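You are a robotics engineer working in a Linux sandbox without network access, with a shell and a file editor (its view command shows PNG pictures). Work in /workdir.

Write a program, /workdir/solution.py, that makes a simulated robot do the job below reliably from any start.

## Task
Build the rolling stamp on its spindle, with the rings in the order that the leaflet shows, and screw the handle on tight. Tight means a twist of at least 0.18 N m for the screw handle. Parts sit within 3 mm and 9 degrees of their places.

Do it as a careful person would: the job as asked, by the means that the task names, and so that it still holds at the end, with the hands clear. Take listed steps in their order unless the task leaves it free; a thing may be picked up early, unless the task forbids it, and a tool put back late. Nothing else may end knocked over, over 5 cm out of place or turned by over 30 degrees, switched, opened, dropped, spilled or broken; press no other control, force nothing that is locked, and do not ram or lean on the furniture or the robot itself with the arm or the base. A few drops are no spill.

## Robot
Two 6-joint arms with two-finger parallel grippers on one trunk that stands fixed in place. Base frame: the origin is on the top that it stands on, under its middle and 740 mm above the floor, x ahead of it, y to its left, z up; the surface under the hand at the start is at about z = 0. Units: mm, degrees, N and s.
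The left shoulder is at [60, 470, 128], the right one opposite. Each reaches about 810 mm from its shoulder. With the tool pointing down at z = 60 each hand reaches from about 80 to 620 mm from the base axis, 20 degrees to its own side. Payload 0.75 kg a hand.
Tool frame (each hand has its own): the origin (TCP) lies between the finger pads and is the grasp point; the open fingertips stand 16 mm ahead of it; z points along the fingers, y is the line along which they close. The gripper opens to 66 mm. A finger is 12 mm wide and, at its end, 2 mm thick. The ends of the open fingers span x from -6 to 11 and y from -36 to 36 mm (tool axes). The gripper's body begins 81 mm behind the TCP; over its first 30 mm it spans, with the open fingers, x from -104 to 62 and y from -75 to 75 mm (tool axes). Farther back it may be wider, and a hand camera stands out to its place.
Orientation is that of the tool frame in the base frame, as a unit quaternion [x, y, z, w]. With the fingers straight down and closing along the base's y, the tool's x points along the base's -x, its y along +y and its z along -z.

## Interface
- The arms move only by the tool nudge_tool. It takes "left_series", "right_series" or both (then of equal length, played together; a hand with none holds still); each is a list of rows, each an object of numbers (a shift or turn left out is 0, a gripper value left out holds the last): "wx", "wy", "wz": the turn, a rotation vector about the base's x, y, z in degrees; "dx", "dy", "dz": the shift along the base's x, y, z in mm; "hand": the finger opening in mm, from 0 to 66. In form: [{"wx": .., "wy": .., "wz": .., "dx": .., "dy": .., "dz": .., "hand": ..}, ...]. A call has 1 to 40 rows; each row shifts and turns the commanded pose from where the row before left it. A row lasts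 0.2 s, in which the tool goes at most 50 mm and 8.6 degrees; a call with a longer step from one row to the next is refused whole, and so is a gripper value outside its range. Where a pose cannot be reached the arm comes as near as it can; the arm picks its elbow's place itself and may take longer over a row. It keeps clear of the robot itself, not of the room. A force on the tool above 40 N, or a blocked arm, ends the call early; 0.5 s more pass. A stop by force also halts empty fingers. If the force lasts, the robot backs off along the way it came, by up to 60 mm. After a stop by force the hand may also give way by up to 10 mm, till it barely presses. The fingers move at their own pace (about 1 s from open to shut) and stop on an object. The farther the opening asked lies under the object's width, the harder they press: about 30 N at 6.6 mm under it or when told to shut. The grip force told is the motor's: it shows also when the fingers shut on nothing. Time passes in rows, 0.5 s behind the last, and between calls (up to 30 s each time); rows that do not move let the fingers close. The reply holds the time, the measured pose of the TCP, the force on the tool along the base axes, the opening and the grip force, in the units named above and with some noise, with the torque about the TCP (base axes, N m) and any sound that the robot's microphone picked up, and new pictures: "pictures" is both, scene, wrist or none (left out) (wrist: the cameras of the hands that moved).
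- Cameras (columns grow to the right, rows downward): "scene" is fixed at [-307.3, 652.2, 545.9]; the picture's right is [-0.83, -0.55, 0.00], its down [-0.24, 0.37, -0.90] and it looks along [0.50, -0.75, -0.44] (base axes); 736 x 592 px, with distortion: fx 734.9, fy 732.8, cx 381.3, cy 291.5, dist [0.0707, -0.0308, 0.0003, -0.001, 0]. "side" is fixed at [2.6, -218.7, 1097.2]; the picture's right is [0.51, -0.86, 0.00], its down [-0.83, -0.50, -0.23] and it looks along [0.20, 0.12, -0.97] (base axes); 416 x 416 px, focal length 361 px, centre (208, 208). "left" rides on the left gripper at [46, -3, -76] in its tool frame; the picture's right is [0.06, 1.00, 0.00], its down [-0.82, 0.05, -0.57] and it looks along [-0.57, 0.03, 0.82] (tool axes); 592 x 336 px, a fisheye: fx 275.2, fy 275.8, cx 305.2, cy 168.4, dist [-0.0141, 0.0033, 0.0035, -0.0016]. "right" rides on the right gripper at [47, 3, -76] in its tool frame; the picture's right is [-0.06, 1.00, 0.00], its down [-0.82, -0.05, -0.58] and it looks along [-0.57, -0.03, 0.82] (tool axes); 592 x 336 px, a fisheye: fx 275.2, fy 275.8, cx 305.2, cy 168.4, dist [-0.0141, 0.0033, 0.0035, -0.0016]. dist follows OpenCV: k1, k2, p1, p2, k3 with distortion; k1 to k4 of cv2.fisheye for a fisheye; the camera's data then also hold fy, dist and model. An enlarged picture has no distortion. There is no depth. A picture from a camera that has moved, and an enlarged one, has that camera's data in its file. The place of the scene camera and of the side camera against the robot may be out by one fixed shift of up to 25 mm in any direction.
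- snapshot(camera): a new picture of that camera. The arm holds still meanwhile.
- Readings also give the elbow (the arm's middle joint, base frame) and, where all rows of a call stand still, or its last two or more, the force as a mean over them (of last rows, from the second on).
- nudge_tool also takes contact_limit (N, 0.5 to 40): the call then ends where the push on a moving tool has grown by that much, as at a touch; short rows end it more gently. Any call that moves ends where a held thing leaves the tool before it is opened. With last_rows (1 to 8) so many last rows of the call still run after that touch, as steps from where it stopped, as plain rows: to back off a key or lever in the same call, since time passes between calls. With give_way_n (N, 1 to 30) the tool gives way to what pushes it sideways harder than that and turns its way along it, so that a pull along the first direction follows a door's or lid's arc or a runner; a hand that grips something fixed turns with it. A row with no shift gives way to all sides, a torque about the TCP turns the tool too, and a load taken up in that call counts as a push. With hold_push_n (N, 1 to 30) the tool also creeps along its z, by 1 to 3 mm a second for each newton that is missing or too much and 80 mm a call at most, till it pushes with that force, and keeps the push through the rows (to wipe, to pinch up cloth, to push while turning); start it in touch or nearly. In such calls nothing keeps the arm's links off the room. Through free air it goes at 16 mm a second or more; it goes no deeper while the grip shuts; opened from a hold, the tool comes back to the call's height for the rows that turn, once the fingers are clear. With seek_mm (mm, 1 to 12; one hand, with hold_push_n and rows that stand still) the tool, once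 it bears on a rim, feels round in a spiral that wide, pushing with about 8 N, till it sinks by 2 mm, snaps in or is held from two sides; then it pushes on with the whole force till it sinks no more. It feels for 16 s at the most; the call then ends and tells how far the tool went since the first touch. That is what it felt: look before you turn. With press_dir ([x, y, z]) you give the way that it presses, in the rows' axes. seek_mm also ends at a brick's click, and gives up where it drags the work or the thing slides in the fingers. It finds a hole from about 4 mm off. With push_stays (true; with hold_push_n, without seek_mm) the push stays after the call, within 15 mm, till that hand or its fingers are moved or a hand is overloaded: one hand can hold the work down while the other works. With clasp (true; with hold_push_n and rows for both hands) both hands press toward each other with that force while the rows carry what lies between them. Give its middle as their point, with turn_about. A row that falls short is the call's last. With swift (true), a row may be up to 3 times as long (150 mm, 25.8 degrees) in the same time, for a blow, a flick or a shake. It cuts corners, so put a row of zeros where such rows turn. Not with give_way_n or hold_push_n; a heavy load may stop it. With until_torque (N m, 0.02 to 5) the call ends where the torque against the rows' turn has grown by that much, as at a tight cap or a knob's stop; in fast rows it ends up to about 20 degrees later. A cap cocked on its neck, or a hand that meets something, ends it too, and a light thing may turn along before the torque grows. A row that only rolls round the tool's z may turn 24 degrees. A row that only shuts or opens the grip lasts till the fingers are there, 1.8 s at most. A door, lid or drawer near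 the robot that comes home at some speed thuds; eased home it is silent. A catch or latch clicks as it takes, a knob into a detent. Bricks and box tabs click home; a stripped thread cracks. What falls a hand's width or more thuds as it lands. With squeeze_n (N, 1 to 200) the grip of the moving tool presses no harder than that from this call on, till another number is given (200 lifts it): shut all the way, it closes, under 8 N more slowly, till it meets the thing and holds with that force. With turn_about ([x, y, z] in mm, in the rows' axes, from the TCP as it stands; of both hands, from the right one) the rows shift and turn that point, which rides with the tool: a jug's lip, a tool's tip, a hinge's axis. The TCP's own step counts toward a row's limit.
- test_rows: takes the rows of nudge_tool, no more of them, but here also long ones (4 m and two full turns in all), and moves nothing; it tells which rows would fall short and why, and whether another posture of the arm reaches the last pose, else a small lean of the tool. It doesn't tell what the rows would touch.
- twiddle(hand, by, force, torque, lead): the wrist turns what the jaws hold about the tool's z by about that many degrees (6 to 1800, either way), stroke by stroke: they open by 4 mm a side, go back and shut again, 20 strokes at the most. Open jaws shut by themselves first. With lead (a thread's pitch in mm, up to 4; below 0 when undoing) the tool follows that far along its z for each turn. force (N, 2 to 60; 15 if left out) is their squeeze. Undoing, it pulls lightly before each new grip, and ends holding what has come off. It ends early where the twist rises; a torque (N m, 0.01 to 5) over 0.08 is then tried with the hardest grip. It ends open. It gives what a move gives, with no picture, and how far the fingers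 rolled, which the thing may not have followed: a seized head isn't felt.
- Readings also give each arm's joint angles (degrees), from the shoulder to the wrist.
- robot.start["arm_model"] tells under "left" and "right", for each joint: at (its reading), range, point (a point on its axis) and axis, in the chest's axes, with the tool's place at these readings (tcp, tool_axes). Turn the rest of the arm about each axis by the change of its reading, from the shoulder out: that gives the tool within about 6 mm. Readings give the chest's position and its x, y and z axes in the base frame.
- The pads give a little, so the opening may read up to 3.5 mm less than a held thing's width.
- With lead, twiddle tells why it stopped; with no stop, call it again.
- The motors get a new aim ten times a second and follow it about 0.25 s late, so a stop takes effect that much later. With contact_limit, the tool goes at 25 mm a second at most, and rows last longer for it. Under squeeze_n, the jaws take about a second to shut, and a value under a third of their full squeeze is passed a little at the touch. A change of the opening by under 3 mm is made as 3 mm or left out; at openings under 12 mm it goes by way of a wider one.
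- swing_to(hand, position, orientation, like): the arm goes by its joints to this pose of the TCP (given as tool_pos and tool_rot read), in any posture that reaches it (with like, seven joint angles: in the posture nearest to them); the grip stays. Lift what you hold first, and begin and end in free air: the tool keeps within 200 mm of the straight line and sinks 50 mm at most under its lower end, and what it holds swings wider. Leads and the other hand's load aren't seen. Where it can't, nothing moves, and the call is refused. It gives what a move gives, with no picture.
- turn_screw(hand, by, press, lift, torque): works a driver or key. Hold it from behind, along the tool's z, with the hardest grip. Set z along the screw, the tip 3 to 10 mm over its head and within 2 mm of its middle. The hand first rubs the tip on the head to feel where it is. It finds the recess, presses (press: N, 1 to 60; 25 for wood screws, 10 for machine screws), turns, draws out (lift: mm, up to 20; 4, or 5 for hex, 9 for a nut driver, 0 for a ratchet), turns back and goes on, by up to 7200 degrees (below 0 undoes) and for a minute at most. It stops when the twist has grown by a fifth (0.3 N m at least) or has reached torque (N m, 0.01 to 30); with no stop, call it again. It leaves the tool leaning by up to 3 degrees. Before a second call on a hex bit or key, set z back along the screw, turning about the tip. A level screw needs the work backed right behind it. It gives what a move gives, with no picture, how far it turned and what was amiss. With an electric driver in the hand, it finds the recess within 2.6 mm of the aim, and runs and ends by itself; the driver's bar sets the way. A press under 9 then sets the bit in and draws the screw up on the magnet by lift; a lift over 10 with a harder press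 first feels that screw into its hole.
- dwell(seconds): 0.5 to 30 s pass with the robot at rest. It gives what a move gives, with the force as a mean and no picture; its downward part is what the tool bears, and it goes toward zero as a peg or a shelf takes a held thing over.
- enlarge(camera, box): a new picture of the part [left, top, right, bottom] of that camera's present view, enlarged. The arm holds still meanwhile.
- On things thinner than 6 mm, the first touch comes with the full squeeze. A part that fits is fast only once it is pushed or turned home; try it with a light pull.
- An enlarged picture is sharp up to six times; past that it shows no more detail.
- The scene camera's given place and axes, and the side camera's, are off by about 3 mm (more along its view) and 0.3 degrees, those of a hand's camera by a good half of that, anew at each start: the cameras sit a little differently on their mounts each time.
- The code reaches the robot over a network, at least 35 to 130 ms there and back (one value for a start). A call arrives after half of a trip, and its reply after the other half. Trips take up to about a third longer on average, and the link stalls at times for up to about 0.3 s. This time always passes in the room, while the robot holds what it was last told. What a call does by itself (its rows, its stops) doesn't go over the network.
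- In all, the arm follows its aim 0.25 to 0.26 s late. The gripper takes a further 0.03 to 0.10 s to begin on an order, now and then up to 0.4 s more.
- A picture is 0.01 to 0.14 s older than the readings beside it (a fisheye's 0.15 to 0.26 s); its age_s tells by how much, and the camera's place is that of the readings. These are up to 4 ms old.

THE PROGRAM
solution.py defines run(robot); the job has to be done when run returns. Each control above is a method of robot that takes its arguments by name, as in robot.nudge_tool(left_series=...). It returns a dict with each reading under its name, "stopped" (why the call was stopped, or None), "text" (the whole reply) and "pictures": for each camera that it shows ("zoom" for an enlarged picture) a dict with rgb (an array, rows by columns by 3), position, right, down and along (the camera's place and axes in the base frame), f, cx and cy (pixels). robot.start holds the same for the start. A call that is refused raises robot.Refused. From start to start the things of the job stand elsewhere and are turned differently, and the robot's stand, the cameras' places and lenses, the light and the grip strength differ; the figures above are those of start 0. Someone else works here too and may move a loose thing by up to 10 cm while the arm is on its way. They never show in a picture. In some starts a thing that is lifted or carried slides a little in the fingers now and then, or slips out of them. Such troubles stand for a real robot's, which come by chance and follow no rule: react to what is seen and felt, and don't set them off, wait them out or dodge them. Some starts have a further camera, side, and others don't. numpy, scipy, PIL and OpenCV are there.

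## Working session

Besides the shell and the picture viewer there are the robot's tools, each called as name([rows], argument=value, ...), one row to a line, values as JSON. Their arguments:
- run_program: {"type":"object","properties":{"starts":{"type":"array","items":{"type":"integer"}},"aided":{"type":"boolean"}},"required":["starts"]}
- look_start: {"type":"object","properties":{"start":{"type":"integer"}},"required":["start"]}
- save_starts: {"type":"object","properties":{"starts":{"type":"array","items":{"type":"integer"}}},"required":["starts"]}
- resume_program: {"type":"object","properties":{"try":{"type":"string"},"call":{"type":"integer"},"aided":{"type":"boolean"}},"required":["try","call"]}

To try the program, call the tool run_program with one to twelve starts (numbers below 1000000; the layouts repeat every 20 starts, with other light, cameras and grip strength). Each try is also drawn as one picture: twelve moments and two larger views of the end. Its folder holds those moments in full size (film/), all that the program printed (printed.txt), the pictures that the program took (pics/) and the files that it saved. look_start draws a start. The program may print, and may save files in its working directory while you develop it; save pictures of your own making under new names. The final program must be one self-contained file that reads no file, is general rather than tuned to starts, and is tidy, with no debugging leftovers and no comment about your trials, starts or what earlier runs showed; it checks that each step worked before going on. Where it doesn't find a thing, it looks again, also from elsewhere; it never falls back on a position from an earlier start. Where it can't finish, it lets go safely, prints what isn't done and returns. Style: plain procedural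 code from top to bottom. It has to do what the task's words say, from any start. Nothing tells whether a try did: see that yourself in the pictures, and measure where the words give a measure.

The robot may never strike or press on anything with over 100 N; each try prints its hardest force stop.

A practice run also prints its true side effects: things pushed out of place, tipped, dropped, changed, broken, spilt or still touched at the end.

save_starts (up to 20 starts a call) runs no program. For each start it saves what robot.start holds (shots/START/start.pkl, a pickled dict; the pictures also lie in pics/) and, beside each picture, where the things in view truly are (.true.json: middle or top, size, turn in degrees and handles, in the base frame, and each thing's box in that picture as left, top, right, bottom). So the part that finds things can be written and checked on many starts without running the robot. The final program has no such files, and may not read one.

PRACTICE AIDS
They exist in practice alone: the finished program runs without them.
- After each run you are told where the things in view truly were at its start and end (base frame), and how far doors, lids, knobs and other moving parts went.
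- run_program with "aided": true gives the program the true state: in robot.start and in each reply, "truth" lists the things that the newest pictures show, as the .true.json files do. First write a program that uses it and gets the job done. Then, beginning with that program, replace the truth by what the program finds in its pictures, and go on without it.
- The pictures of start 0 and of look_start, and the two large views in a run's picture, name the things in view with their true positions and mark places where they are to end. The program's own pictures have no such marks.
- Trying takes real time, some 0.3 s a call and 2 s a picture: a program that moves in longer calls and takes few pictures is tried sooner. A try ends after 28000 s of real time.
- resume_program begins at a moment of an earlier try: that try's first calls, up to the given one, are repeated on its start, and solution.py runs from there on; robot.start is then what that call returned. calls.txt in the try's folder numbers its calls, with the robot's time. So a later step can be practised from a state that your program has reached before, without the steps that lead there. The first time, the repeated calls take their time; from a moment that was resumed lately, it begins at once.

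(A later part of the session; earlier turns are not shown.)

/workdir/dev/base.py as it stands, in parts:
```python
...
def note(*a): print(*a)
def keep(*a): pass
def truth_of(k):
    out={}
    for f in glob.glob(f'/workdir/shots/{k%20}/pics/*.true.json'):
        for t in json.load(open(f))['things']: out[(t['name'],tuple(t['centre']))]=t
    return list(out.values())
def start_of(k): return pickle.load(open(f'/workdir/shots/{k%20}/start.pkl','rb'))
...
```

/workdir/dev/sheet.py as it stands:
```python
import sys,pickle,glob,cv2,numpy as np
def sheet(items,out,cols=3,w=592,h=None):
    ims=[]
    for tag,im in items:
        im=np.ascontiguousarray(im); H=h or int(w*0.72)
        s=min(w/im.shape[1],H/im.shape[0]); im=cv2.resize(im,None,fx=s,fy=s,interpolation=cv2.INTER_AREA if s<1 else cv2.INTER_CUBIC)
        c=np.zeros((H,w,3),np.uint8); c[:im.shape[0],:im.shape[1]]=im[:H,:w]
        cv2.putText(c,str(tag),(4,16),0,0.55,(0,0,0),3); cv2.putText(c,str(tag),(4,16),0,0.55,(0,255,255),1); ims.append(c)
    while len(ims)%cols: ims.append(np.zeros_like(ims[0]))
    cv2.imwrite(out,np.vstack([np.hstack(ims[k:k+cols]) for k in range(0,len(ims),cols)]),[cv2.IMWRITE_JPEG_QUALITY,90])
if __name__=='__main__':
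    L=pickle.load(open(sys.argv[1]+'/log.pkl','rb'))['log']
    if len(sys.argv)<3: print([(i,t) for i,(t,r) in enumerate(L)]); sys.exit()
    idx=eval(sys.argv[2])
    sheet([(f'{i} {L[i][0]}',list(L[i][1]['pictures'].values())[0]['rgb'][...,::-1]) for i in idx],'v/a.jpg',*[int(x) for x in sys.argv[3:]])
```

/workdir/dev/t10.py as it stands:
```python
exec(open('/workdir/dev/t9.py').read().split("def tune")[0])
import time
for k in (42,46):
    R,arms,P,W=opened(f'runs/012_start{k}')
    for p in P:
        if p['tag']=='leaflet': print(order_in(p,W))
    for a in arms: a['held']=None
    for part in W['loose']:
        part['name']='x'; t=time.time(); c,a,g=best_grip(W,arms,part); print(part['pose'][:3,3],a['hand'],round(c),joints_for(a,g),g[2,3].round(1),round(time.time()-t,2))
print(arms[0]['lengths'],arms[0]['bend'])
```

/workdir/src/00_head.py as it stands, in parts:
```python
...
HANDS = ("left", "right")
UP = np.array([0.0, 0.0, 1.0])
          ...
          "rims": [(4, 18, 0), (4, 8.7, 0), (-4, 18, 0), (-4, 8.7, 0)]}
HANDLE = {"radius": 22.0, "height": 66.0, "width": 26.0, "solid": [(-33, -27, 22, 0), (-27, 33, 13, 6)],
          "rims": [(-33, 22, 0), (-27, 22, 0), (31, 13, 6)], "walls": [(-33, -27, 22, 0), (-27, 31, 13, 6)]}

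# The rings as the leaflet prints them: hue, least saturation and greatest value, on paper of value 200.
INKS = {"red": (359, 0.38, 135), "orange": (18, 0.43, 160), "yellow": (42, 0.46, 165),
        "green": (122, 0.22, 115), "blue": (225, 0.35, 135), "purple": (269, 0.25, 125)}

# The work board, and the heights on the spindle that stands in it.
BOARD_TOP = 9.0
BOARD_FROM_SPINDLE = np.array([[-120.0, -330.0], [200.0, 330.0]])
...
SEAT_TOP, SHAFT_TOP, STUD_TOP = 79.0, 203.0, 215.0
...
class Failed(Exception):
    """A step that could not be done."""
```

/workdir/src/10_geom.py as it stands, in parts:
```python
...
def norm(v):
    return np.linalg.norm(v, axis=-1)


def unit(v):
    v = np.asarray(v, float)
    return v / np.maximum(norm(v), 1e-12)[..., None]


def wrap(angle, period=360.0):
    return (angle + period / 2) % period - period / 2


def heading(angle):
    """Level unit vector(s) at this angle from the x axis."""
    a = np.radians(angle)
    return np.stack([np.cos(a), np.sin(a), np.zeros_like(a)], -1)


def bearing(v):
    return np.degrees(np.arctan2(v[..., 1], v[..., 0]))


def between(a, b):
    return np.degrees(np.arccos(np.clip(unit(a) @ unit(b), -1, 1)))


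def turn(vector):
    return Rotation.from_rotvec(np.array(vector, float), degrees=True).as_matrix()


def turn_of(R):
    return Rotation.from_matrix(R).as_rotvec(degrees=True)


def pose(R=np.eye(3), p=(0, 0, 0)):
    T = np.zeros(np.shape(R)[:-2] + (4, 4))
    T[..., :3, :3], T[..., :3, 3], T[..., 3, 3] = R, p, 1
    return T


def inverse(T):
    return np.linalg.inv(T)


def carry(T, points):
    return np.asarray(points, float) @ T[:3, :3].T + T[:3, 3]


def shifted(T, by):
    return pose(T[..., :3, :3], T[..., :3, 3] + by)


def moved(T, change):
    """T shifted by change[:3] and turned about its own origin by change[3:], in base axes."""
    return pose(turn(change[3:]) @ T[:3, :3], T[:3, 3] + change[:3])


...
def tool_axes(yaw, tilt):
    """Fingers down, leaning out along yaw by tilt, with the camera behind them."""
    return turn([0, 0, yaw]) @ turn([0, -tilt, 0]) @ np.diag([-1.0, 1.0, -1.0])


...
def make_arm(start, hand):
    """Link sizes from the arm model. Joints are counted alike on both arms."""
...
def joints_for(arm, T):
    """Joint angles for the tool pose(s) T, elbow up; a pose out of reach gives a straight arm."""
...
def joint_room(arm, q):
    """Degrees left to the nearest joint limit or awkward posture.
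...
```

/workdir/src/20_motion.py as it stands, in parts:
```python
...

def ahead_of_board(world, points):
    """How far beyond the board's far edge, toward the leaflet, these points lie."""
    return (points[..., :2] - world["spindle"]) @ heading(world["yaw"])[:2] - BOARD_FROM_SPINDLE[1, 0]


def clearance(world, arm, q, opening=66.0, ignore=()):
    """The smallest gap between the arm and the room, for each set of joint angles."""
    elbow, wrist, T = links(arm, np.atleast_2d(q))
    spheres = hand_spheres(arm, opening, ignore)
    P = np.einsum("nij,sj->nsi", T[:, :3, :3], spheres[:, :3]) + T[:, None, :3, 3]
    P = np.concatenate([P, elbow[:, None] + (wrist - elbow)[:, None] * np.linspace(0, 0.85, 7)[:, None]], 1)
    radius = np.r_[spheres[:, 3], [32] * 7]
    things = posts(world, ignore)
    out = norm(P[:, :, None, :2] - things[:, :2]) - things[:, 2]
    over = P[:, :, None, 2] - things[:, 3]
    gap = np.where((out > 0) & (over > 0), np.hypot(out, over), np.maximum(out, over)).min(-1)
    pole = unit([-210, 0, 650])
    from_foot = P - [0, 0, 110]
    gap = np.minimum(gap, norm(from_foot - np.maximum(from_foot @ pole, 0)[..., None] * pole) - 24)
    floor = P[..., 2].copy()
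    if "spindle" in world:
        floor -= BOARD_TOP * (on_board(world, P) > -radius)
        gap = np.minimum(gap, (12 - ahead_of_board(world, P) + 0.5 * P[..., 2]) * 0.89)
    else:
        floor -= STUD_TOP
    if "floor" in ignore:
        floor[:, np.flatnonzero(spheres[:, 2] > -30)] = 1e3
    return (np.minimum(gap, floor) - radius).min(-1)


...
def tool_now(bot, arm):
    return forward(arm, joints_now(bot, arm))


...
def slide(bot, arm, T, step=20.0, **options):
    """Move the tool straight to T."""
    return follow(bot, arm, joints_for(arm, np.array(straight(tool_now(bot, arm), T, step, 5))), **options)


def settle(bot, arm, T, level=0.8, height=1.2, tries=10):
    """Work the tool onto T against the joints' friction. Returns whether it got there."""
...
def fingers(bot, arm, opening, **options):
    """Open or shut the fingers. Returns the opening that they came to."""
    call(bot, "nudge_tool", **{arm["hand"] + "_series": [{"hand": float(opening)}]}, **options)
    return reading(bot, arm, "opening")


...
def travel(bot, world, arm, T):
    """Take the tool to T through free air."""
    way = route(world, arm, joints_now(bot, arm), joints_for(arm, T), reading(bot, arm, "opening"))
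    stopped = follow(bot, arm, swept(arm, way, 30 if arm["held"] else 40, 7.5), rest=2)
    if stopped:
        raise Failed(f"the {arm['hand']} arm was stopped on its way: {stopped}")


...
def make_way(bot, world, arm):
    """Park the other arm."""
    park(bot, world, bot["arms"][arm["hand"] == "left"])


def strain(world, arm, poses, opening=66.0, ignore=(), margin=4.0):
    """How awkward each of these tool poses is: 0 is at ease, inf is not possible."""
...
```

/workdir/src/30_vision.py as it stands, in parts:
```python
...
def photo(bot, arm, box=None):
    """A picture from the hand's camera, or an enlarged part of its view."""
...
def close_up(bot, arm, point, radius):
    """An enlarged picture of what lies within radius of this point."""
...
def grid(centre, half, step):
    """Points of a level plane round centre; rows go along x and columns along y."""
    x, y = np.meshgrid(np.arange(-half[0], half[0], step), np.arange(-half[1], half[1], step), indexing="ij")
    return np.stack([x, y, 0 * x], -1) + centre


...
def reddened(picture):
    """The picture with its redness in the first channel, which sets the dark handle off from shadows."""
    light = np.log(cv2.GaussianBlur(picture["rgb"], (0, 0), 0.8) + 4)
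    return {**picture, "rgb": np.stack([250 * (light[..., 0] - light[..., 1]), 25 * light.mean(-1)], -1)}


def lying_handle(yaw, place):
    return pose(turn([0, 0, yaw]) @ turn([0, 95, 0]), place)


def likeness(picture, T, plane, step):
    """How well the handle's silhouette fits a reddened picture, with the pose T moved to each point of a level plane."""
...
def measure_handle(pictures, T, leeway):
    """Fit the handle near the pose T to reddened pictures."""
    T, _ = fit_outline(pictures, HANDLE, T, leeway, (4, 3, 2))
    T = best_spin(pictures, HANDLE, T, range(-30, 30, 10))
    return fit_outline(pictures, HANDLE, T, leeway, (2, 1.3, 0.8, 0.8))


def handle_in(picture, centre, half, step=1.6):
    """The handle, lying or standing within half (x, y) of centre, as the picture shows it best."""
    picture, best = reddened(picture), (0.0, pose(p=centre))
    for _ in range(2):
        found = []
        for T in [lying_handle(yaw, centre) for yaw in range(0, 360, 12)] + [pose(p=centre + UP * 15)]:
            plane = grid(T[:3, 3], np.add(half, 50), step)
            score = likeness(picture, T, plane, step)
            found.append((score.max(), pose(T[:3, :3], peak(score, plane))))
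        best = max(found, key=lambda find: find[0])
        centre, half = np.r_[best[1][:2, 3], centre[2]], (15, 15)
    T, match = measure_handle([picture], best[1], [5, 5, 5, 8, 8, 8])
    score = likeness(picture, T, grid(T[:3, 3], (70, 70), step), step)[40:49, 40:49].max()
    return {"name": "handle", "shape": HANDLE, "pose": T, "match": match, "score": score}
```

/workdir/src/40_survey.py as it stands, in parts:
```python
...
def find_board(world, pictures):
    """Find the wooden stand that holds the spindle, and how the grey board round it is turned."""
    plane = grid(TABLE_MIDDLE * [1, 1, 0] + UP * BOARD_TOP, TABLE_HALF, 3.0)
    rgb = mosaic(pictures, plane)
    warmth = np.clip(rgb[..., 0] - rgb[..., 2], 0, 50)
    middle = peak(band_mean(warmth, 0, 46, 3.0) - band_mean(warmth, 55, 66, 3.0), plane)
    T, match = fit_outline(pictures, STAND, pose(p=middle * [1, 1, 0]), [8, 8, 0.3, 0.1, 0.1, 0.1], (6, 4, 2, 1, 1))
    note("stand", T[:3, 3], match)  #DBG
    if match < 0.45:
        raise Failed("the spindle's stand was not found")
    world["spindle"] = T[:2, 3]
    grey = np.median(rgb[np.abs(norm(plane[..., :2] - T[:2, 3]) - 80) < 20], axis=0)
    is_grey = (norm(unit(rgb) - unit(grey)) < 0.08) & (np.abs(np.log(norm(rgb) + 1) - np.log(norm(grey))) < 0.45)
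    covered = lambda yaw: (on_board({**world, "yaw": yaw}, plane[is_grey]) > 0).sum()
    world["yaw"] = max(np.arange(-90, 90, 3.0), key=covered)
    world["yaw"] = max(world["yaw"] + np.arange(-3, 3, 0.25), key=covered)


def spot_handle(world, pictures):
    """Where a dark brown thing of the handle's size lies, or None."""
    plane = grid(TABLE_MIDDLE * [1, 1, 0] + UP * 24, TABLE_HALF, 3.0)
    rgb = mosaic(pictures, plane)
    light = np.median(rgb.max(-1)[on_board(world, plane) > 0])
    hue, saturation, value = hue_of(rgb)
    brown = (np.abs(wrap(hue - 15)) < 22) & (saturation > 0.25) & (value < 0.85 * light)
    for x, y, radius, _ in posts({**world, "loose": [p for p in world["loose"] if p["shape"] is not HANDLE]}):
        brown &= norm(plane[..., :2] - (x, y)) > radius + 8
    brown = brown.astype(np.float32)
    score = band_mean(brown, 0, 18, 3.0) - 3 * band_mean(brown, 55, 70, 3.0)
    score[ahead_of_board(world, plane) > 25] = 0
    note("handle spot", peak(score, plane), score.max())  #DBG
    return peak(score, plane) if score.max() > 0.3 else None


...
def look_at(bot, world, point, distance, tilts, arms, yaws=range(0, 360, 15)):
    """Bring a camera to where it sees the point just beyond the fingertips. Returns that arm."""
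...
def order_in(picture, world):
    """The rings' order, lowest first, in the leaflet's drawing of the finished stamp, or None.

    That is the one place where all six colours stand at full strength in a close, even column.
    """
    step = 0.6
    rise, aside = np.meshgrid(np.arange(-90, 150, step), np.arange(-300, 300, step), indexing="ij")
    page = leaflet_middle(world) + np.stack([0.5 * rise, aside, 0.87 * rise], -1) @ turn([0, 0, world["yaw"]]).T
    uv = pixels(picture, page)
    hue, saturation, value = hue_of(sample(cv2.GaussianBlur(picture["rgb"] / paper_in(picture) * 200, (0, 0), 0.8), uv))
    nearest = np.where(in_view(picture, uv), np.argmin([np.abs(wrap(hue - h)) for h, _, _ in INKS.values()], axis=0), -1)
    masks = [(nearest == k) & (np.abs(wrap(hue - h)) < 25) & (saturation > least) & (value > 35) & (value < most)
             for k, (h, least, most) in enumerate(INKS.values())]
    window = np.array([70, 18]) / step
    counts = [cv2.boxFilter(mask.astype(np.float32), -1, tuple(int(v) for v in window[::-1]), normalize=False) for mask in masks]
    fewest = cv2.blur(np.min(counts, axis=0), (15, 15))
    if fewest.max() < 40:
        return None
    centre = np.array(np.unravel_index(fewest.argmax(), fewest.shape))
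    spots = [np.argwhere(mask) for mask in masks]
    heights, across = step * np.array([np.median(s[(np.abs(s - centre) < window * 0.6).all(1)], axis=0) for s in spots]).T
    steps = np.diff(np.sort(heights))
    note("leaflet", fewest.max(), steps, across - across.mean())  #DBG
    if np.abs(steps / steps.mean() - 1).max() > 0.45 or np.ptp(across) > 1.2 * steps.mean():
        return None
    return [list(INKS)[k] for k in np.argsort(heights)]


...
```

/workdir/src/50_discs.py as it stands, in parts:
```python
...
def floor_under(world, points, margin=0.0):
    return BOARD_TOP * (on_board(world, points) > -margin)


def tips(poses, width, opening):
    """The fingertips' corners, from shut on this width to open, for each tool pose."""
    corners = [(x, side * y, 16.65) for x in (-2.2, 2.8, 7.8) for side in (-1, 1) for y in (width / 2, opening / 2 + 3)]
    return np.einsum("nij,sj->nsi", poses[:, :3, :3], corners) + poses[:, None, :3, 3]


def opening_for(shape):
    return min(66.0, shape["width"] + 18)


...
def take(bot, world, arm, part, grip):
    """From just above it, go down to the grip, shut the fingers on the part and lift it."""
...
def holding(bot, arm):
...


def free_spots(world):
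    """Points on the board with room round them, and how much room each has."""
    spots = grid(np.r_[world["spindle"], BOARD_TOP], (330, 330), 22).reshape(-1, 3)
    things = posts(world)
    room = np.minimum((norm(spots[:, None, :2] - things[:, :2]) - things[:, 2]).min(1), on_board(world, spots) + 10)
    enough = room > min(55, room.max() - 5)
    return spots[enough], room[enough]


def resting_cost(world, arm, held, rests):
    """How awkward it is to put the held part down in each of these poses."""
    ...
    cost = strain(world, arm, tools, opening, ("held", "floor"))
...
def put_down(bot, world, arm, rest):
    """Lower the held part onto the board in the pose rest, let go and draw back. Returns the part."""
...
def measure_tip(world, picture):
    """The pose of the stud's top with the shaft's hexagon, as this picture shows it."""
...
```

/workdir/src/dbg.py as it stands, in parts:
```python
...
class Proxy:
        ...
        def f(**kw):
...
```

View /workdir/v/a.jpg

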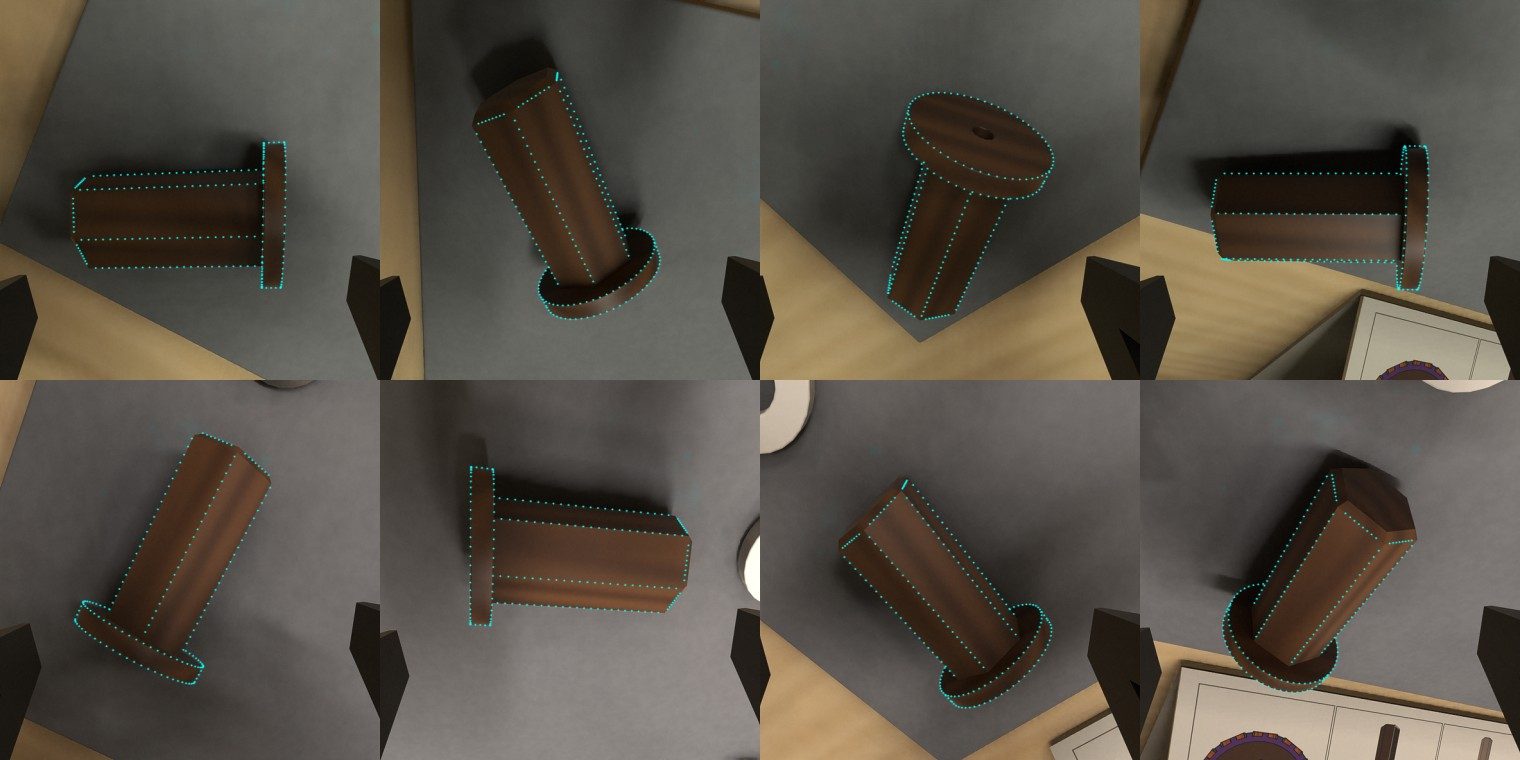

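```bash
cd /workdir && python3 - <<'E'
p='src/00_head.py'; s=open(p).read()
old=s[s.index('HANDLE = {'):s.index('\n# The rings as the leaflet')]
new='''HANDLE = {"radius": 22.0, "height": 66.0, "width": 26.0, "solid": [(-33, -27, 22, 0), (-27, 31, 13, 6), (31, 33, 11, 6)],
          "rims": [(-33, 22, 0), (-27, 22, 0), (31, 13, 6), (33, 11, 6)], "walls": [(-33, -27, 22, 0), (-27, 31, 13, 6)]}
'''
s=s.replace(old,new); open(p,'w').write(s)
E
cat dev/t4.py; sed -n 1,20p dev/t8.py; cat layouts.txt | head -30
```

```text
exec(open('/workdir/dev/base.py').read())
import time
def survey_of(k,run='011'):
    R=load(f'runs/{run}_start{k}'); arms=[make_arm(R['start'],h) for h in HANDS]
    P=pictures_of(R,arms)[:20]
    find_fingers(arms[0],P[:10]); find_fingers(arms[1],P[10:])
    F=[f for p in P for f in sightings(p)]
    return R,arms,P,F
def rigid(A,B):
    a,b=A.mean(0),B.mean(0); th=np.degrees(np.arctan2(np.cross(A-a,B-b)[:,2].sum(),((A-a)*(B-b))[:,:2].sum())); R=turn([0,0,th]); t=b-R@a; t[2]=0
    return pose(R,t),th
if __name__=='__main__':
  for k in eval(sys.argv[1]):
    R,arms,P,F=survey_of(k); G=[(g,pl) for g,pl in calibrate(arms,F) if g]
    tr=[t for t in truth_of(k) if 'ring' in t['name'] or 'spacer' in t['name']]
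    ts=[min(tr,key=lambda t:norm(t['centre']-pl)) for g,pl in G]; B=np.array([t['centre']+UP*t['size'][2]/2 for t in ts]); A=np.array([pl for g,pl in G])
    W,th=rigid(A,B); E=carry(W,A)-B
    print(k,len(G),[len(g) for g,_ in G],'shift',(B-A).mean(0)[:2],'yaw %.2f'%th,'xy err',norm(E[:,:2]).max().round(1),'z',E[:,2].round(1))
exec(open('/workdir/dev/t4.py').read().split("if __name__")[0])
def note(*a):
    if a[0] not in ('fingers','adjust'): print(*a,end=' ')
for k in eval(sys.argv[1]):
    R,arms,P,F=survey_of(k,*sys.argv[2:]); G=[(g,pl) for g,pl in calibrate(arms,F) if g]
    tr=[t for t in truth_of(k) if 'ring' in t['name'] or 'spacer' in t['name']]
    ts=[min(tr,key=lambda t:norm(t['centre']-pl)) for g,pl in G]; B=np.array([t['centre']+UP*t['size'][2]/2 for t in ts]); A=np.array([pl for g,pl in G])
    W,th=rigid(A,B); world={'loose':[lying_at(g,pl) for g,pl in G],'top':SEAT_TOP}
    find_board(world,P); h=spot_handle(world,P); T={t['name']:t for t in truth_of(k)}
    print('\n',k,len(G),[len(g) for g,_ in G],'spindle err',carry(W,[*world['spindle'],0])[:2]-T['stamp spindle']['centre'][:2],'yaw %.2f'%(world['yaw']+th),'handle',carry(W,h)-T['screw handle']['centre'])
    print('   ',[(t['name'][0],round(float(norm(carry(W,p['pose'][:3,3])-t['centre'])),1),round(between(p['pose'][:3,2],UP)),t['tilt'],round(wrap(bearing(p['pose'][:3,0])+th-t['yaw']-90,60)) if p['shape'] is RING else '',round(hue_of(p['colour'])[0].item())) for p,t in zip(world['loose'],ts)])
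--- 0 ['scene', 'right', 'left', 'side'] [288.7, 205.9, 286.8] [300.2, -469.9, 326.4] [0.0, 0.1, 127.9] [-307.3  652.2  545.9] [60.0, 470.0, 0.0]
    blue stamp ring [155.0, 160.0, 16.0] [50.0, 51.0, 14.0] -73.0 0 [9.0, 23.0]
    green stamp ring [235.0, 160.0, 16.0] [50.0, 51.0, 14.0] -39.0 0 [9.0, 23.0]
    orange stamp ring [155.0, 255.0, 16.0] [50.0, 51.0, 14.0] -22.0 0 [9.0, 23.0]
    purple stamp ring [359.0, 209.0, 16.0] [50.0, 51.0, 14.0] -67.0 0 [9.0, 23.0]
    red stamp ring [235.0, 255.0, 16.0] [50.0, 51.0, 14.0] -90.0 0 [9.0, 23.0]
    rolling stamp leaflet [546.0, 8.0, 133.0] [420.0, 193.0, 265.0] -90.0 0 [0.0, 265.0]
    rolling stamp work board [265.0, 20.0, 25.0] [660.0, 320.0, 49.0] -90.0 0 [0.0, 49.0]
    screw handle [350.0, -283.0, 27.0] [44.0, 41.0, 66.0] -75.0 95 [3.0, 51.0]
    stamp spindle [225.0, 20.0, 114.0] [44.0, 44.0, 202.0] -90.0 0 [13.0, 215.0]
    white spacer [-19.0, -99.0, 4.0] [36.0, 34.0, 8.0] 100.0 0 [0.0, 8.0]
    white spacer [141.0, -234.0, 13.0] [36.0, 34.0, 8.0] -42.0 0 [9.0, 17.0]
    white spacer [155.0, -120.0, 13.0] [36.0, 34.0, 8.0] 90.0 0 [9.0, 17.0]
    white spacer [235.0, -120.0, 13.0] [36.0, 34.0, 8.0] 90.0 0 [9.0, 17.0]
    white spacer [358.0, 71.0, 13.0] [36.0, 34.0, 8.0] -32.0 0 [9.0, 17.0]
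    yellow stamp ring [345.0, 339.0, 16.0] [50.0, 51.0, 14.0] -9.0 0 [9.0, 23.0]
--- 1 ['scene', 'right', 'left', 'side'] [283.7, 63.5, 284.1] [286.0, -209.2, 286.4] [-0.1, 0.0, 128.2] [-87.1  -3.1 624.7] [60.0, 470.0, 0.0]
    blue stamp ring [155.0, 110.0, 16.0] [50.0, 51.0, 14.0] -73.0 0 [9.0, 23.0]
    green stamp ring [235.0, 110.0, 16.0] [50.0, 51.0, 14.0] -39.0 0 [9.0, 23.0]
    orange stamp ring [153.0, 261.0, 16.0] [50.0, 51.0, 14.0] -105.0 0 [9.0, 23.0]
    purple stamp ring [379.0, -127.0, 16.0] [50.0, 51.0, 14.0] 122.0 0 [9.0, 23.0]
    red stamp ring [235.0, 205.0, 16.0] [50.0, 51.0, 14.0] -90.0 0 [9.0, 23.0]
    rolling stamp leaflet [540.0, -30.0, 133.0] [420.0, 193.0, 265.0] -90.0 0 [0.0, 265.0]
    rolling stamp work board [265.0, -30.0, 25.0] [660.0, 320.0, 49.0] -90.0 0 [0.0, 49.0]
    screw handle [252.0, -370.0, 23.0] [44.0, 41.0, 66.0] -57.0 104 [-6.0, 51.0]
    stamp spindle [225.0, -30.0, 114.0] [44.0, 44.0, 202.0] -90.0 0 [13.0, 215.0]
    white spacer [48.0, -143.0, 4.0] [36.0, 34.0, 8.0] -133.0 0 [0.0, 8.0]
    white spacer [141.0, -266.0, 13.0] [36.0, 34.0, 8.0] 67.0 0 [9.0, 17.0]
    white spacer [155.0, -170.0, 13.0] [36.0, 34.0, 8.0] 90.0 0 [9.0, 17.0]
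    white spacer [235.0, -265.0, 13.0] [36.0, 34.0, 8.0] 90.0 0 [9.0, 17.0]
```

```bash
cd /workdir && python3 - <<'E'
p='src/50_discs.py'; s=open(p).read()
s=s.replace('return min(66.0, shape["width"] + 18)','return min(66.0, 2 * shape["radius"] + 18)')
open(p,'w').write(s)
E
cat > src/60_handle.py <<'E'
# ---------------------------------------------------------------- the handle

def stands(T):
    return T[2, 2] > 0.9


def note_handle(world, found):
    """Keep this find as the handle's place, if it is a sure one."""
    note("handle", "%.2f %.2f" % (found["match"], found["score"]), found["pose"][:3, 3], bearing(found["pose"][:3, 2]).round(), between(found["pose"][:3, 2], UP).round(1))  #DBG
    keep("fit", (HANDLE, found["pose"]))  #DBG
    if found["score"] < 1.0 or found["match"] < 0.5:
        return None
    part = {key: found[key] for key in ("name", "shape", "pose")}
    world["loose"] = [other for other in world["loose"] if other["shape"] is not HANDLE] + [part]
    return part


def find_handle(bot, world, near):
    """Look for the handle round a point, from more than one side if need be, and measure it."""
    yaws, point = np.arange(0, 360, 15), np.r_[near[:2], 26.0]
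    for distance in (220, 300, 300):
        arm = look_at(bot, world, point, distance, (-15, 0, 15), bot["arms"], yaws)
        found = handle_in(photo(bot, arm), point, (130, 130), 2.4)
        if found["score"] > 0.7:
            point = np.r_[found["pose"][:2, 3], 26.0]
            part = note_handle(world, handle_in(close_up(bot, arm, point, 65), point, (15, 15)))
            if part:
                return part
        yaws = yaws[np.abs(wrap(yaws + 90 - bearing(tool_now(bot, arm)[:3, 1]))) > 40]
    raise Failed("the handle is not in sight")


def lying_grips(world, T, leans):
    """Grips on the lying handle, with the fingers pointing toward its flange by these angles from its axis."""
    across = unit(np.cross(UP, T[:3, 2]))
    T = pose(np.c_[np.cross(across, T[:3, 2]), across, T[:3, 2]], T[:3, 3])
    grips = T @ np.array([pose(tool_axes(yaw, way * lean), UP * (90 - lean) / 5) for lean in leans for yaw, way in ((0, 1), (180, -1))])
    corners = tips(grips, HANDLE["width"], opening_for(HANDLE))
    grips[:, 2, 3] += np.maximum(floor_under(world, corners, 2.5) + 2.5 - corners[..., 2], 0).max(1)
    return grips


def top_grips(T):
    """The six grips from above on the standing handle's flats."""
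    return pose(np.array([tool_axes(bearing(T[:3, 0]) + 60 * k, 0) for k in range(6)]), T[:3, 3] - UP * 7)


def taking_cost(world, arm, part, grips):
    return (strain(world, arm, grips, opening_for(HANDLE), (part, "floor"), margin=2.5)
            + strain(world, arm, shifted(grips, UP * 60), opening_for(HANDLE), (part,)) / 2)


def screwing_arm(world, arms):
    return min(arms, key=lambda arm: norm(arm["shoulder"][:2] - world["spindle"]))


def standing_rests(world, arms):
    """Poses in which to stand the handle for the screwing arm, and how awkward each is for it."""
    spots, room = free_spots(world, 40)
    places = spots + UP * HANDLE["height"] / 2
    grips = np.array([top_grips(pose(p=place)) for place in places])
    cost = np.sort(taking_cost(world, screwing_arm(world, arms), None, grips), axis=1)[:, 1] + np.maximum(90 - room, 0) / 5
    spins = [turn([0, 0, spin]) for spin in range(0, 360, 20)]
    good = np.argsort(cost)[:min(40, np.isfinite(cost).sum())]
    return np.array([pose(R, places[k]) for k in good for R in spins]), np.repeat(cost[good], len(spins))


def plan_standing(world, arms, part):
    """How to go on with the lying handle: the arm, its grip, and the pose in which to put it down.

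    That is standing on its flange; where no grip allows it, lying so that one will.
    """
    clear = {**world, "loose": [other for other in world["loose"] if other is not part]}
    rests, rest_cost = standing_rests(clear, arms)
    plans, later = [], []
    for arm in arms:
        grips = lying_grips(world, part["pose"], (38, 45, 55))
        for k, (grip, cost) in enumerate(zip(grips, taking_cost(world, arm, part, grips))):
            costs = resting_cost(clear, arm, {**part, "pose": inverse(grip) @ part["pose"]}, rests) + rest_cost
            plans.append((cost + costs.min(), arm, grip, rests[costs.argmin()]))
            later.append((costs.min(), arm, k))
    if min(plan[0] for plan in plans) < 60:
        return min(plans, key=lambda plan: plan[0])
    after, helper, k = min(later, key=lambda option: option[0])
    rests = np.array([lying_handle(yaw, spot + UP * 18) for spot in free_spots(clear, 60)[0] for yaw in range(0, 360, 30)])
    rest_cost = 2 * taking_cost(clear, helper, None, np.array([lying_grips(clear, T, (38, 45, 55))[k] for T in rests]))
    good = np.argsort(rest_cost)[:60]
    for arm in arms:
        grips = lying_grips(world, part["pose"], (65, 80, 95, 110, 125))
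        for grip, cost in zip(grips, taking_cost(world, arm, part, grips)):
            costs = resting_cost(clear, arm, {**part, "pose": inverse(grip) @ part["pose"]}, rests[good]) + rest_cost[good]
            plans.append((cost + costs.min() + after + 40, arm, grip, rests[good][costs.argmin()]))
    return min(plans, key=lambda plan: plan[0])


def reach_for_handle(bot, world, arm, part, grip):
    """Go above the grip, measure the handle again and take it. Returns whether it was still there."""
    make_way(bot, world, arm)
    fingers(bot, arm, 66)
    travel(bot, world, arm, shifted(grip, UP * 60))
    picture = reddened(close_up(bot, arm, part["pose"][:3, 3], 60))
    T, match = measure_handle([picture], part["pose"], [4, 4, 2, 3, 3, 8])
    note("handle close", "%.2f" % match, T[:3, 3] - part["pose"][:3, 3], turn_of(T[:3, :3] @ part["pose"][:3, :3].T))  #DBG
    keep("fit", (HANDLE, T))  #DBG
    if match < 0.5 or norm(T[:3, 3] - part["pose"][:3, 3]) > 8:
        return False
    if stands(T):
        T = pose(turn([0, 0, bearing(T[:3, 0])]), T[:3, 3])
        grip = max(top_grips(T), key=lambda option: option[:3, 0] @ grip[:3, 0])
    else:
        grip = shifted(grip, (T[:3, 3] - part["pose"][:3, 3]) * [1, 1, 0])
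    part["pose"] = T
    take(bot, world, arm, part, grip)
    return True


def measure_held_handle(bot, arm):
    """Measure how the handle sits in the fingers."""
    picture, tool = reddened(photo(bot, arm)), tool_now(bot, arm)
    picture["free"] = None
    fits = [measure_handle([picture], tool @ moved(arm["held"]["pose"], np.r_[shift, 0, lean, 0]), [3, 1, 3, 1.5, 6, 1.5])
            for shift in ((0, 0, 0), (0, 0, 5), (4, 0, 0), (-4, 0, 0)) for lean in (0, 10, -10)]
    T, match = max(fits, key=lambda fit: fit[1])
    held = inverse(tool) @ T
    note("held handle", ["%.2f" % f[1] for f in fits], held[:3, 3] - arm["held"]["pose"][:3, 3], turn_of(held[:3, :3] @ arm["held"]["pose"][:3, :3].T), held[:3, 3], held[:3, 2])  #DBG
    keep("fit", (HANDLE, T))  #DBG
    if not holding(bot, arm) or match < 0.3:
        raise Failed("the handle is not seen in the fingers")
    arm["held"]["pose"] = held


def pick_handle(bot, world, near):
    """Stand the handle on its flange, then take it from above. Returns the arm that holds it."""
    for _ in range(7):
        part = find_handle(bot, world, near)
        near = part["pose"][:3, 3]
        if stands(part["pose"]):
            arm, grips = screwing_arm(world, bot["arms"]), top_grips(part["pose"])
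            cost = taking_cost(world, arm, part, grips)
            if cost.min() == np.inf:
                raise Failed("the handle stands out of reach")
            if reach_for_handle(bot, world, arm, part, grips[cost.argmin()]):
                return arm
            continue
        cost, arm, grip, rest = plan_standing(world, bot["arms"], part)
        note("handle plan", cost, arm["hand"], joints_for(arm, grip), rest[:3, 3], rest[:3, 2], joints_for(arm, rest @ inverse(part["pose"]) @ grip))  #DBG
        if cost == np.inf:
            raise Failed("no way to grip the handle")
        if reach_for_handle(bot, world, arm, part, grip):
            travel(bot, world, arm, shifted(rest @ inverse(arm["held"]["pose"]), UP * 45))
            measure_held_handle(bot, arm)
            near = put_down(bot, world, arm, rest)["pose"][:3, 3]
    raise Failed("the handle could not be taken up")


def plumb(arm, held, foot, roll):
    """The tool pose that holds the handle's underside at foot, leaning no more than the arm's reach needs."""
    out = bearing(foot - arm["shoulder"])
    for lean in np.arange(0, 20, 0.5):
        R = turn(heading(out - 90) * lean) @ tool_axes(out + roll, 0)
        T = pose(R, foot - R @ carry(held, -UP * HANDLE["height"] / 2))
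        if joint_room(arm, joints_for(arm, T)) > 1:
            return T
    raise Failed("the spindle is out of reach")


def set_on_stud(bot, world, arm):
    """Set the held handle's hole on the stud."""
    stud, roll = np.r_[world["spindle"], STUD_TOP], 0
    beside = stud + UP * 14 + heading(bearing(stud - arm["shoulder"]) + roll) * 24
    travel(bot, world, arm, plumb(arm, arm["held"]["pose"], beside, roll))
    measure_held_handle(bot, arm)
    stud = measure_tip(world, close_up(bot, arm, stud, 30))[:3, 3]
    top = plumb(arm, arm["held"]["pose"], stud + UP * 3, roll)
    slide(bot, arm, plumb(arm, arm["held"]["pose"], stud + UP * 8, roll), step=8)
    settle(bot, arm, top, level=0.5, height=1.2)
    return top
E
python3 - <<'E'
p='/workdir/src/50_discs.py'; s=open(p).read()
s=s.replace('def free_spots(world):','def free_spots(world, step):').replace('(330, 330), 22).reshape','(330, 330), step).reshape')
open(p,'w').write(s)
p='/workdir/src/30_vision.py'; s=open(p).read()
s=s.replace('''    score = likeness(picture, T, grid(T[:3, 3], (70, 70), step), step)[40:49, 40:49].max()
''','''    plane = grid(T[:3, 3], (70, 70), step)
    score = likeness(picture, T, plane, step)[norm(plane - T[:3, 3]) < 5].max()
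''')
open(p,'w').write(s)
E
cat > dev/t13.py <<'E'
exec(open('/workdir/dev/base.py').read())
import time
for k in range(20):
    st=start_of(k); arms=[make_arm(st,h) for h in HANDS]; T={t['name']:t for t in truth_of(k)}
    h=T['screw handle']; P=pose(turn([0,0,h['yaw']-90])@turn([0,h['tilt'],0]),h['centre'])
    part={'name':'handle','shape':HANDLE,'pose':P}
    W={'loose':[part],'top':203,'spindle':np.array(T['stamp spindle']['centre'][:2]),'yaw':0.0}
    t=time.time(); c,arm,g,rest=plan_standing(W,arms,part)
    print(k,W['spindle'],h['centre'],h['yaw']-90,'| %.0f'%c,arm['hand'],joints_for(arm,g).round(),rest[:3,3],'STAND' if stands(rest) else 'relay',joints_for(arm,rest@inverse(P)@g).round(),'%.1fs'%(time.time()-t))
E
python3 dev/t13.py
```

```text
0 [225.  20.] [350.0, -283.0, 27.0] -165.0 | 52 right [ 44.  -1. 147. -98.  18. -59.] [335. 130.  42.] STAND [ 55.  47.  67.  64.  40. -87.] 0.3s
1 [225. -30.] [252.0, -370.0, 23.0] -147.0 | 59 right [ 29.   4. 130.  -2.  67.  -3.] [ 315. -300.   27.] relay [ 53.  11. 123. -31.  62. -49.] 0.4s
2 [225.  20.] [377.0, -257.0, 27.0] -55.0 | 94 right [ 34.  15. 110.   0.  55.  89.] [315. -70.  27.] relay [57. 30. 85. -0. 64. -3.] 0.4s
3 [225.  20.] [367.0, -245.0, 27.0] -93.0 | 16 right [   9.   18.  132.   81.   56. -143.] [175. 170.  42.] STAND [  84.   44.   65.  -24.   39. -141.] 0.3s
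4 [225. -30.] [405.0, -286.0, 27.0] -258.0 | inf left [ -62.   78.   11.  -23.   37. -153.] [ 375. -120.   42.] STAND [-62.  46.  60.   2.  36.  -4.] 0.4s
5 [225.  20.] [376.0, -234.0, 27.0] 50.0 | 94 right [ 37.  17. 107.  -0.  56. -13.] [315. -70.  27.] relay [57. 30. 85.  0. 64. -3.] 0.4s
6 [325.  20.] [442.0, -243.0, 27.0] -181.0 | 24 right [ 46.  16. 128. -94.  34. 130.] [275. 130.  42.] STAND [  78.   42.   72.  -46.   38. -112.] 0.2s
7 [325.  20.] [377.0, -273.0, 27.0] -201.0 | 20 right [ 57.  15. 131. -73.  52. 135.] [275. 130.  42.] STAND [  78.   42.   72.  -46.   38. -112.] 0.2s
8 [325. -80.] [488.0, -303.0, 27.0] -85.0 | 35 right [ 4. 30. 97. 46. 63. 64.] [ 355. -330.   42.] STAND [   5.   29.  103.   35.   93. -148.] 0.2s
9 [275. -30.] [357.0, -292.0, 27.0] 45.0 | 9 right [35. 36. 86. -7. 98. -9.] [ 265. -200.   42.] STAND [ 73.  30. 100. -37.  93. 146.] 0.3s
10 [225.  20.] [293.0, -250.0, 27.0] -191.0 | 18 right [ 74.   9. 140. -71.  54. 141.] [335.  90.  42.] STAND [ 54.  41.  73.  49.  42. 104.] 0.3s
11 [275. -30.] [423.0, -311.0, 27.0] -71.0 | 20 right [  4.  25. 106.  42.  68.  52.] [ 265. -200.   42.] STAND [ 73.  30. 100. -37.  93. 146.] 0.3s
12 [225.  20.] [242.0, -289.0, 22.0] -253.0 | 15 right [ 64.  13. 124. -24.  72. -30.] [335. 130.  42.] STAND [ 55.  47.  69.  65.  40. -88.] 0.3s
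13 [325. -80.] [419.0, -366.0, 27.0] -176.0 | 52 right [ 16.  14. 112.   0.  54.  12.] [ 415. -350.   27.] relay [  19.   14.  112.   -0.   54. -101.] 0.4s
14 [225.  20.] [299.0, -304.0, 24.0] 52.0 | 13 right [ 40.  24. 105.  -7.  85.  -9.] [335. 130.  42.] STAND [ 55.  47.  68.  64.  40. -88.] 0.3s
15 [225.  20.] [334.0, -297.0, 24.0] -254.0 | 11 right [ 56.  28. 107. -37.  85. 147.] [175. 170.  42.] STAND [  84.   43.   66.  -24.   38. -141.] 0.3s
16 [225.  20.] [384.0, -272.0, 27.0] 86.0 | 26 right [ 45.  34.  88. -25.  90. -34.] [335. 130.  42.] STAND [ 55.  47.  67.  64.  40. -87.] 0.3s
17 [225. -30.] [313.0, -341.0, 22.0] -255.0 | 7 right [ 54.  22. 118. -38.  81. 150.] [ 295. -280.   42.] STAND [39. 25. 98. -0. 95. -1.] 0.3s
18 [325.  20.] [417.0, -279.0, 27.0] -209.0 | 19 right [ 51.  20. 122. -68.  54. 131.] [275. 130.  42.] STAND [  78.   42.   72.  -46.   38. -112.] 0.2s
19 [325. -80.] [422.0, -341.0, 27.0] -221.0 | 12 right [ 44.  19. 124. -66.  57. 133.] [ 315. -330.   42.] STAND [ 39.  25. 102. -15.  95. -17.] 0.3s
```

```bash
cd /workdir && cat > dev/t14.py <<'E'
exec(open('/workdir/dev/base.py').read())
for k in range(20):
    T={t['name']:t for t in truth_of(k)}; l=T['rolling stamp leaflet']; s=T['stamp spindle']; b=T['rolling stamp work board']
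    print(k,np.subtract(l['centre'],s['centre'])[:2],l['yaw'],l['size'],b['yaw'],np.subtract(T['screw handle']['centre'],s['centre'])[:2], [tuple(np.subtract(t['centre'],s['centre'])[:2].astype(int)) for t in truth_of(k) if ('ring' in t['name'] or 'spacer' in t['name']) and t['centre'][0]-s['centre'][0]>160])
E
python3 dev/t14.py | sed 's/np.int64//g'
```

```text
0 [321. -12.] -90.0 [420.0, 193.0, 265.0] -90.0 [ 125. -303.] []
1 [315.   0.] -90.0 [420.0, 193.0, 265.0] -90.0 [  27. -340.] [((164), (-176))]
2 [315.   0.] -90.0 [420.0, 193.0, 265.0] -90.0 [ 152. -277.] [((166), (-39))]
3 [322. -17.] -91.0 [420.0, 193.0, 265.0] -90.0 [ 142. -265.] []
4 [316.  13.] -91.0 [420.0, 193.0, 265.0] -90.0 [ 180. -256.] [((169), (-159))]
5 [315.   0.] -90.0 [420.0, 193.0, 265.0] -90.0 [ 151. -254.] []
6 [316. -72.] -89.0 [420.0, 193.0, 265.0] -90.0 [ 117. -263.] []
7 [324.  19.] -90.0 [420.0, 193.0, 265.0] -90.0 [  52. -293.] []
8 [315.   0.] -90.0 [420.0, 193.0, 265.0] -90.0 [ 163. -223.] []
9 [315.   0.] -90.0 [420.0, 193.0, 265.0] -90.0 [  82. -262.] [((164), (-104)), ((166), (97))]
10 [315.   0.] -90.0 [420.0, 193.0, 265.0] -90.0 [  68. -270.] [((170), (243)), ((181), (11))]
11 [317.  16.] -89.0 [420.0, 193.0, 265.0] -90.0 [ 148. -281.] [((170), (42))]
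12 [318. -17.] -90.0 [420.0, 193.0, 265.0] -90.0 [  17. -309.] []
13 [320. -13.] -89.0 [420.0, 193.0, 265.0] -90.0 [  94. -286.] [((168), (233)), ((176), (133)), ((163), (17))]
14 [320.  17.] -90.0 [420.0, 193.0, 265.0] -90.0 [  74. -324.] [((168), (128))]
15 [315.   0.] -90.0 [420.0, 193.0, 265.0] -90.0 [ 109. -317.] [((185), (-86))]
16 [315.   0.] -90.0 [420.0, 193.0, 265.0] -90.0 [ 159. -292.] [((172), (-164))]
17 [320. -26.] -90.0 [420.0, 193.0, 265.0] -90.0 [  88. -311.] []
18 [315.   0.] -90.0 [420.0, 193.0, 265.0] -90.0 [  92. -299.] []
19 [315.   0.] -91.0 [420.0, 193.0, 265.0] -90.0 [  97. -261.] []
```

View /workdir/shots/4/pics/000_scene.png

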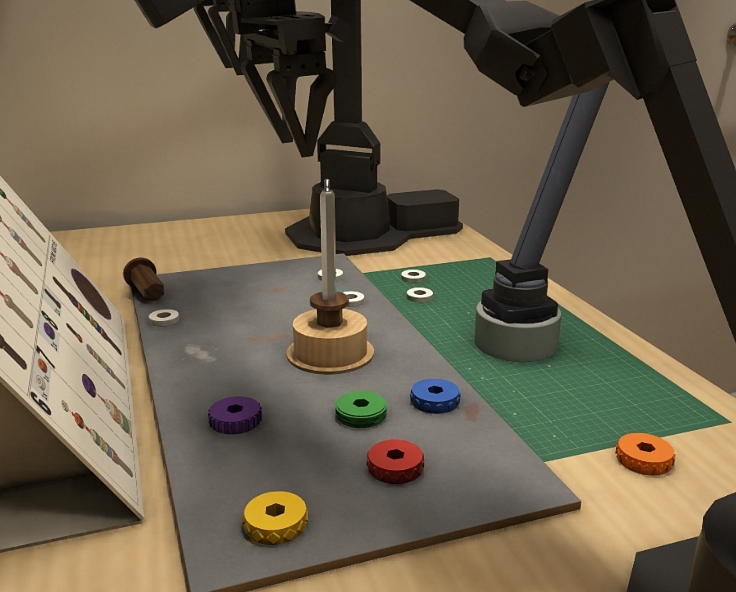

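```bash
cd /workdir && python3 - <<'E'
p='src/40_survey.py'; s=open(p).read()
s=s.replace('''    """The rings' order, lowest first, in the leaflet's drawing of the finished stamp, or None.

    That is the one place where all six colours stand at full strength in a close, even column.
''','''    """The rings' order, lowest first, in the leaflet's drawing of the finished stamp, or None.

    That is the one place where all six colours stand at full strength in a close, even column.
    It also tells where the leaflet stands along the board.
''')
s=s.replace('''    return [list(INKS)[k] for k in np.argsort(heights)]
''','''    world["leaflet"] = (aside[0, 0] + across.mean() - DRAWING_ASIDE, LEAFLET_HALF + 8)
    note("leaflet aside", world["leaflet"])  #DBG
    return [list(INKS)[k] for k in np.argsort(heights)]
''')
s=s.replace('''    world["spindle"] = T[:2, 3]
''','''    world["spindle"], world["leaflet"] = T[:2, 3], (0.0, LEAFLET_HALF + 100)
''')
open(p,'w').write(s)
p='src/00_head.py'; s=open(p).read()
s=s.replace('''INKS = {''','''INKS = {''').replace('''
# The work board, and''','''LEAFLET_HALF, DRAWING_ASIDE = 210.0, -120.0   # half its width, and where its drawing of the stamp stands

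# The work board, and''')
open(p,'w').write(s)
p='src/20_motion.py'; s=open(p).read()
old=s[s.index("def ahead_of_board("):s.index("def clearance(")]
new='''def off_leaflet(world, points):
    """How far these points lie from the leaflet, which leans behind the board."""
    local = (points[..., :2] - world["spindle"]) @ turn([0, 0, world["yaw"]])[:2, :2]
    before = (BOARD_FROM_SPINDLE[1, 0] + 14 + 0.5 * points[..., 2] - local[..., 0]) * 0.89
    beside = np.abs(local[..., 1] - world["leaflet"][0]) - world["leaflet"][1]
    return np.where((before > 0) & (beside > 0), np.hypot(before, beside), np.maximum(before, beside))


'''
s=s.replace(old,new).replace("gap = np.minimum(gap, (12 - ahead_of_board(world, P) + 0.5 * P[..., 2]) * 0.89)","gap = np.minimum(gap, off_leaflet(world, P))")
open(p,'w').write(s)
p='src/40_survey.py'; s=open(p).read()
s=s.replace("score[ahead_of_board(world, plane) > 25] = 0","score[off_leaflet(world, plane) < 0] = 0")
open(p,'w').write(s)
E
grep -n ahead_of src/*; sed -i "s/for a in arms: a\['held'\]=None/W['leaflet']=(0,300)\n    for a in arms: a['held']=None/" dev/t10.py; python3 dev/t10.py | grep aside
sed -i "s/'yaw':0.0}/'yaw':0.0,'leaflet':(T['rolling stamp leaflet']['centre'][1]-T['stamp spindle']['centre'][1],218)}/" dev/t13.py; python3 dev/t13.py
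```

```text
leaflet aside (np.float64(40.5), 218.0)
leaflet aside (np.float64(40.39999999999998), 218.0)
leaflet aside (np.float64(-35.25), 218.0)
leaflet aside (np.float64(-35.349999999999994), 218.0)
0 [225.  20.] [350.0, -283.0, 27.0] -165.0 | 52 right [ 44.  -1. 147. -98.  18. -59.] [335. 130.  42.] STAND [ 55.  47.  67.  64.  40. -87.] 0.3s
1 [225. -30.] [252.0, -370.0, 23.0] -147.0 | 59 right [ 29.   4. 130.  -2.  67.  -3.] [ 375. -300.   27.] relay [ 45.  17. 114. -33.  62. -56.] 0.4s
2 [225.  20.] [377.0, -257.0, 27.0] -55.0 | 12 right [   9.   33.  102.   50.   83. -140.] [175. 170.  42.] STAND [  84.   44.   65.  -24.   39. -141.] 0.3s
3 [225.  20.] [367.0, -245.0, 27.0] -93.0 | 16 right [   9.   18.  132.   81.   56. -143.] [175. 170.  42.] STAND [  84.   44.   65.  -24.   39. -141.] 0.3s
4 [225. -30.] [405.0, -286.0, 27.0] -258.0 | 44 right [ 45.  30.  95. -33.  81. 136.] [ 335. -280.   42.] STAND [ 17.  33.  94.  30. 100.  29.] 0.2s
5 [225.  20.] [376.0, -234.0, 27.0] 50.0 | 94 right [ 37.  17. 107.  -0.  56. -13.] [315. -70.  27.] relay [57. 30. 85.  0. 64. -3.] 0.4s
6 [325.  20.] [442.0, -243.0, 27.0] -181.0 | 24 right [ 46.  16. 128. -94.  34. 130.] [275. 130.  42.] STAND [  78.   42.   72.  -46.   38. -112.] 0.2s
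7 [325.  20.] [377.0, -273.0, 27.0] -201.0 | 20 right [ 57.  15. 131. -73.  52. 135.] [275. 130.  42.] STAND [  78.   42.   72.  -46.   38. -112.] 0.3s
8 [325. -80.] [488.0, -303.0, 27.0] -85.0 | 10 right [   1.   33.   97.   55.   68. -125.] [ 315. -330.   42.] STAND [ 39.  25. 102. -15.  95. -17.] 0.2s
9 [275. -30.] [357.0, -292.0, 27.0] 45.0 | 9 right [35. 36. 86. -7. 98. -9.] [ 265. -200.   42.] STAND [ 73.  30. 100. -37.  93. 146.] 0.3s
10 [225.  20.] [293.0, -250.0, 27.0] -191.0 | 18 right [ 74.   9. 140. -71.  54. 141.] [335.  90.  42.] STAND [ 54.  41.  73.  49.  42. 104.] 0.3s
11 [275. -30.] [423.0, -311.0, 27.0] -71.0 | 8 right [  -1.   32.  103.   53.   79. -138.] [ 305. -280.   42.] STAND [38. 25. 98. -1. 95. -1.] 0.3s
12 [225.  20.] [242.0, -289.0, 22.0] -253.0 | 15 right [ 64.  13. 124. -24.  72. -30.] [335. 130.  42.] STAND [ 55.  47.  69.  65.  40. -88.] 0.3s
13 [325. -80.] [419.0, -366.0, 27.0] -176.0 | 52 right [ 16.  14. 112.   0.  54.  12.] [ 415. -350.   27.] relay [  19.   14.  112.   -0.   54. -101.] 0.4s
14 [225.  20.] [299.0, -304.0, 24.0] 52.0 | 13 right [ 40.  24. 105.  -7.  85.  -9.] [335. 130.  42.] STAND [ 55.  47.  68.  64.  40. -88.] 0.3s
15 [225.  20.] [334.0, -297.0, 24.0] -254.0 | 11 right [ 56.  28. 107. -37.  85. 147.] [175. 170.  42.] STAND [  84.   43.   66.  -24.   38. -141.] 0.3s
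16 [225.  20.] [384.0, -272.0, 27.0] 86.0 | 16 right [ 45.  34.  88. -25.  90. -34.] [335. 130.  42.] STAND [ 55.  47.  67.  64.  40. -87.] 0.3s
17 [225. -30.] [313.0, -341.0, 22.0] -255.0 | 7 right [ 54.  22. 118. -38.  81. 150.] [ 295. -280.   42.] STAND [39. 25. 98. -0. 95. -1.] 0.3s
18 [325.  20.] [417.0, -279.0, 27.0] -209.0 | 19 right [ 51.  20. 122. -68.  54. 131.] [275. 130.  42.] STAND [  78.   42.   72.  -46.   38. -112.] 0.2s
19 [325. -80.] [422.0, -341.0, 27.0] -221.0 | 12 right [ 44.  19. 124. -66.  57. 133.] [ 315. -330.   42.] STAND [ 39.  25. 102. -15.  95. -17.] 0.3s
```

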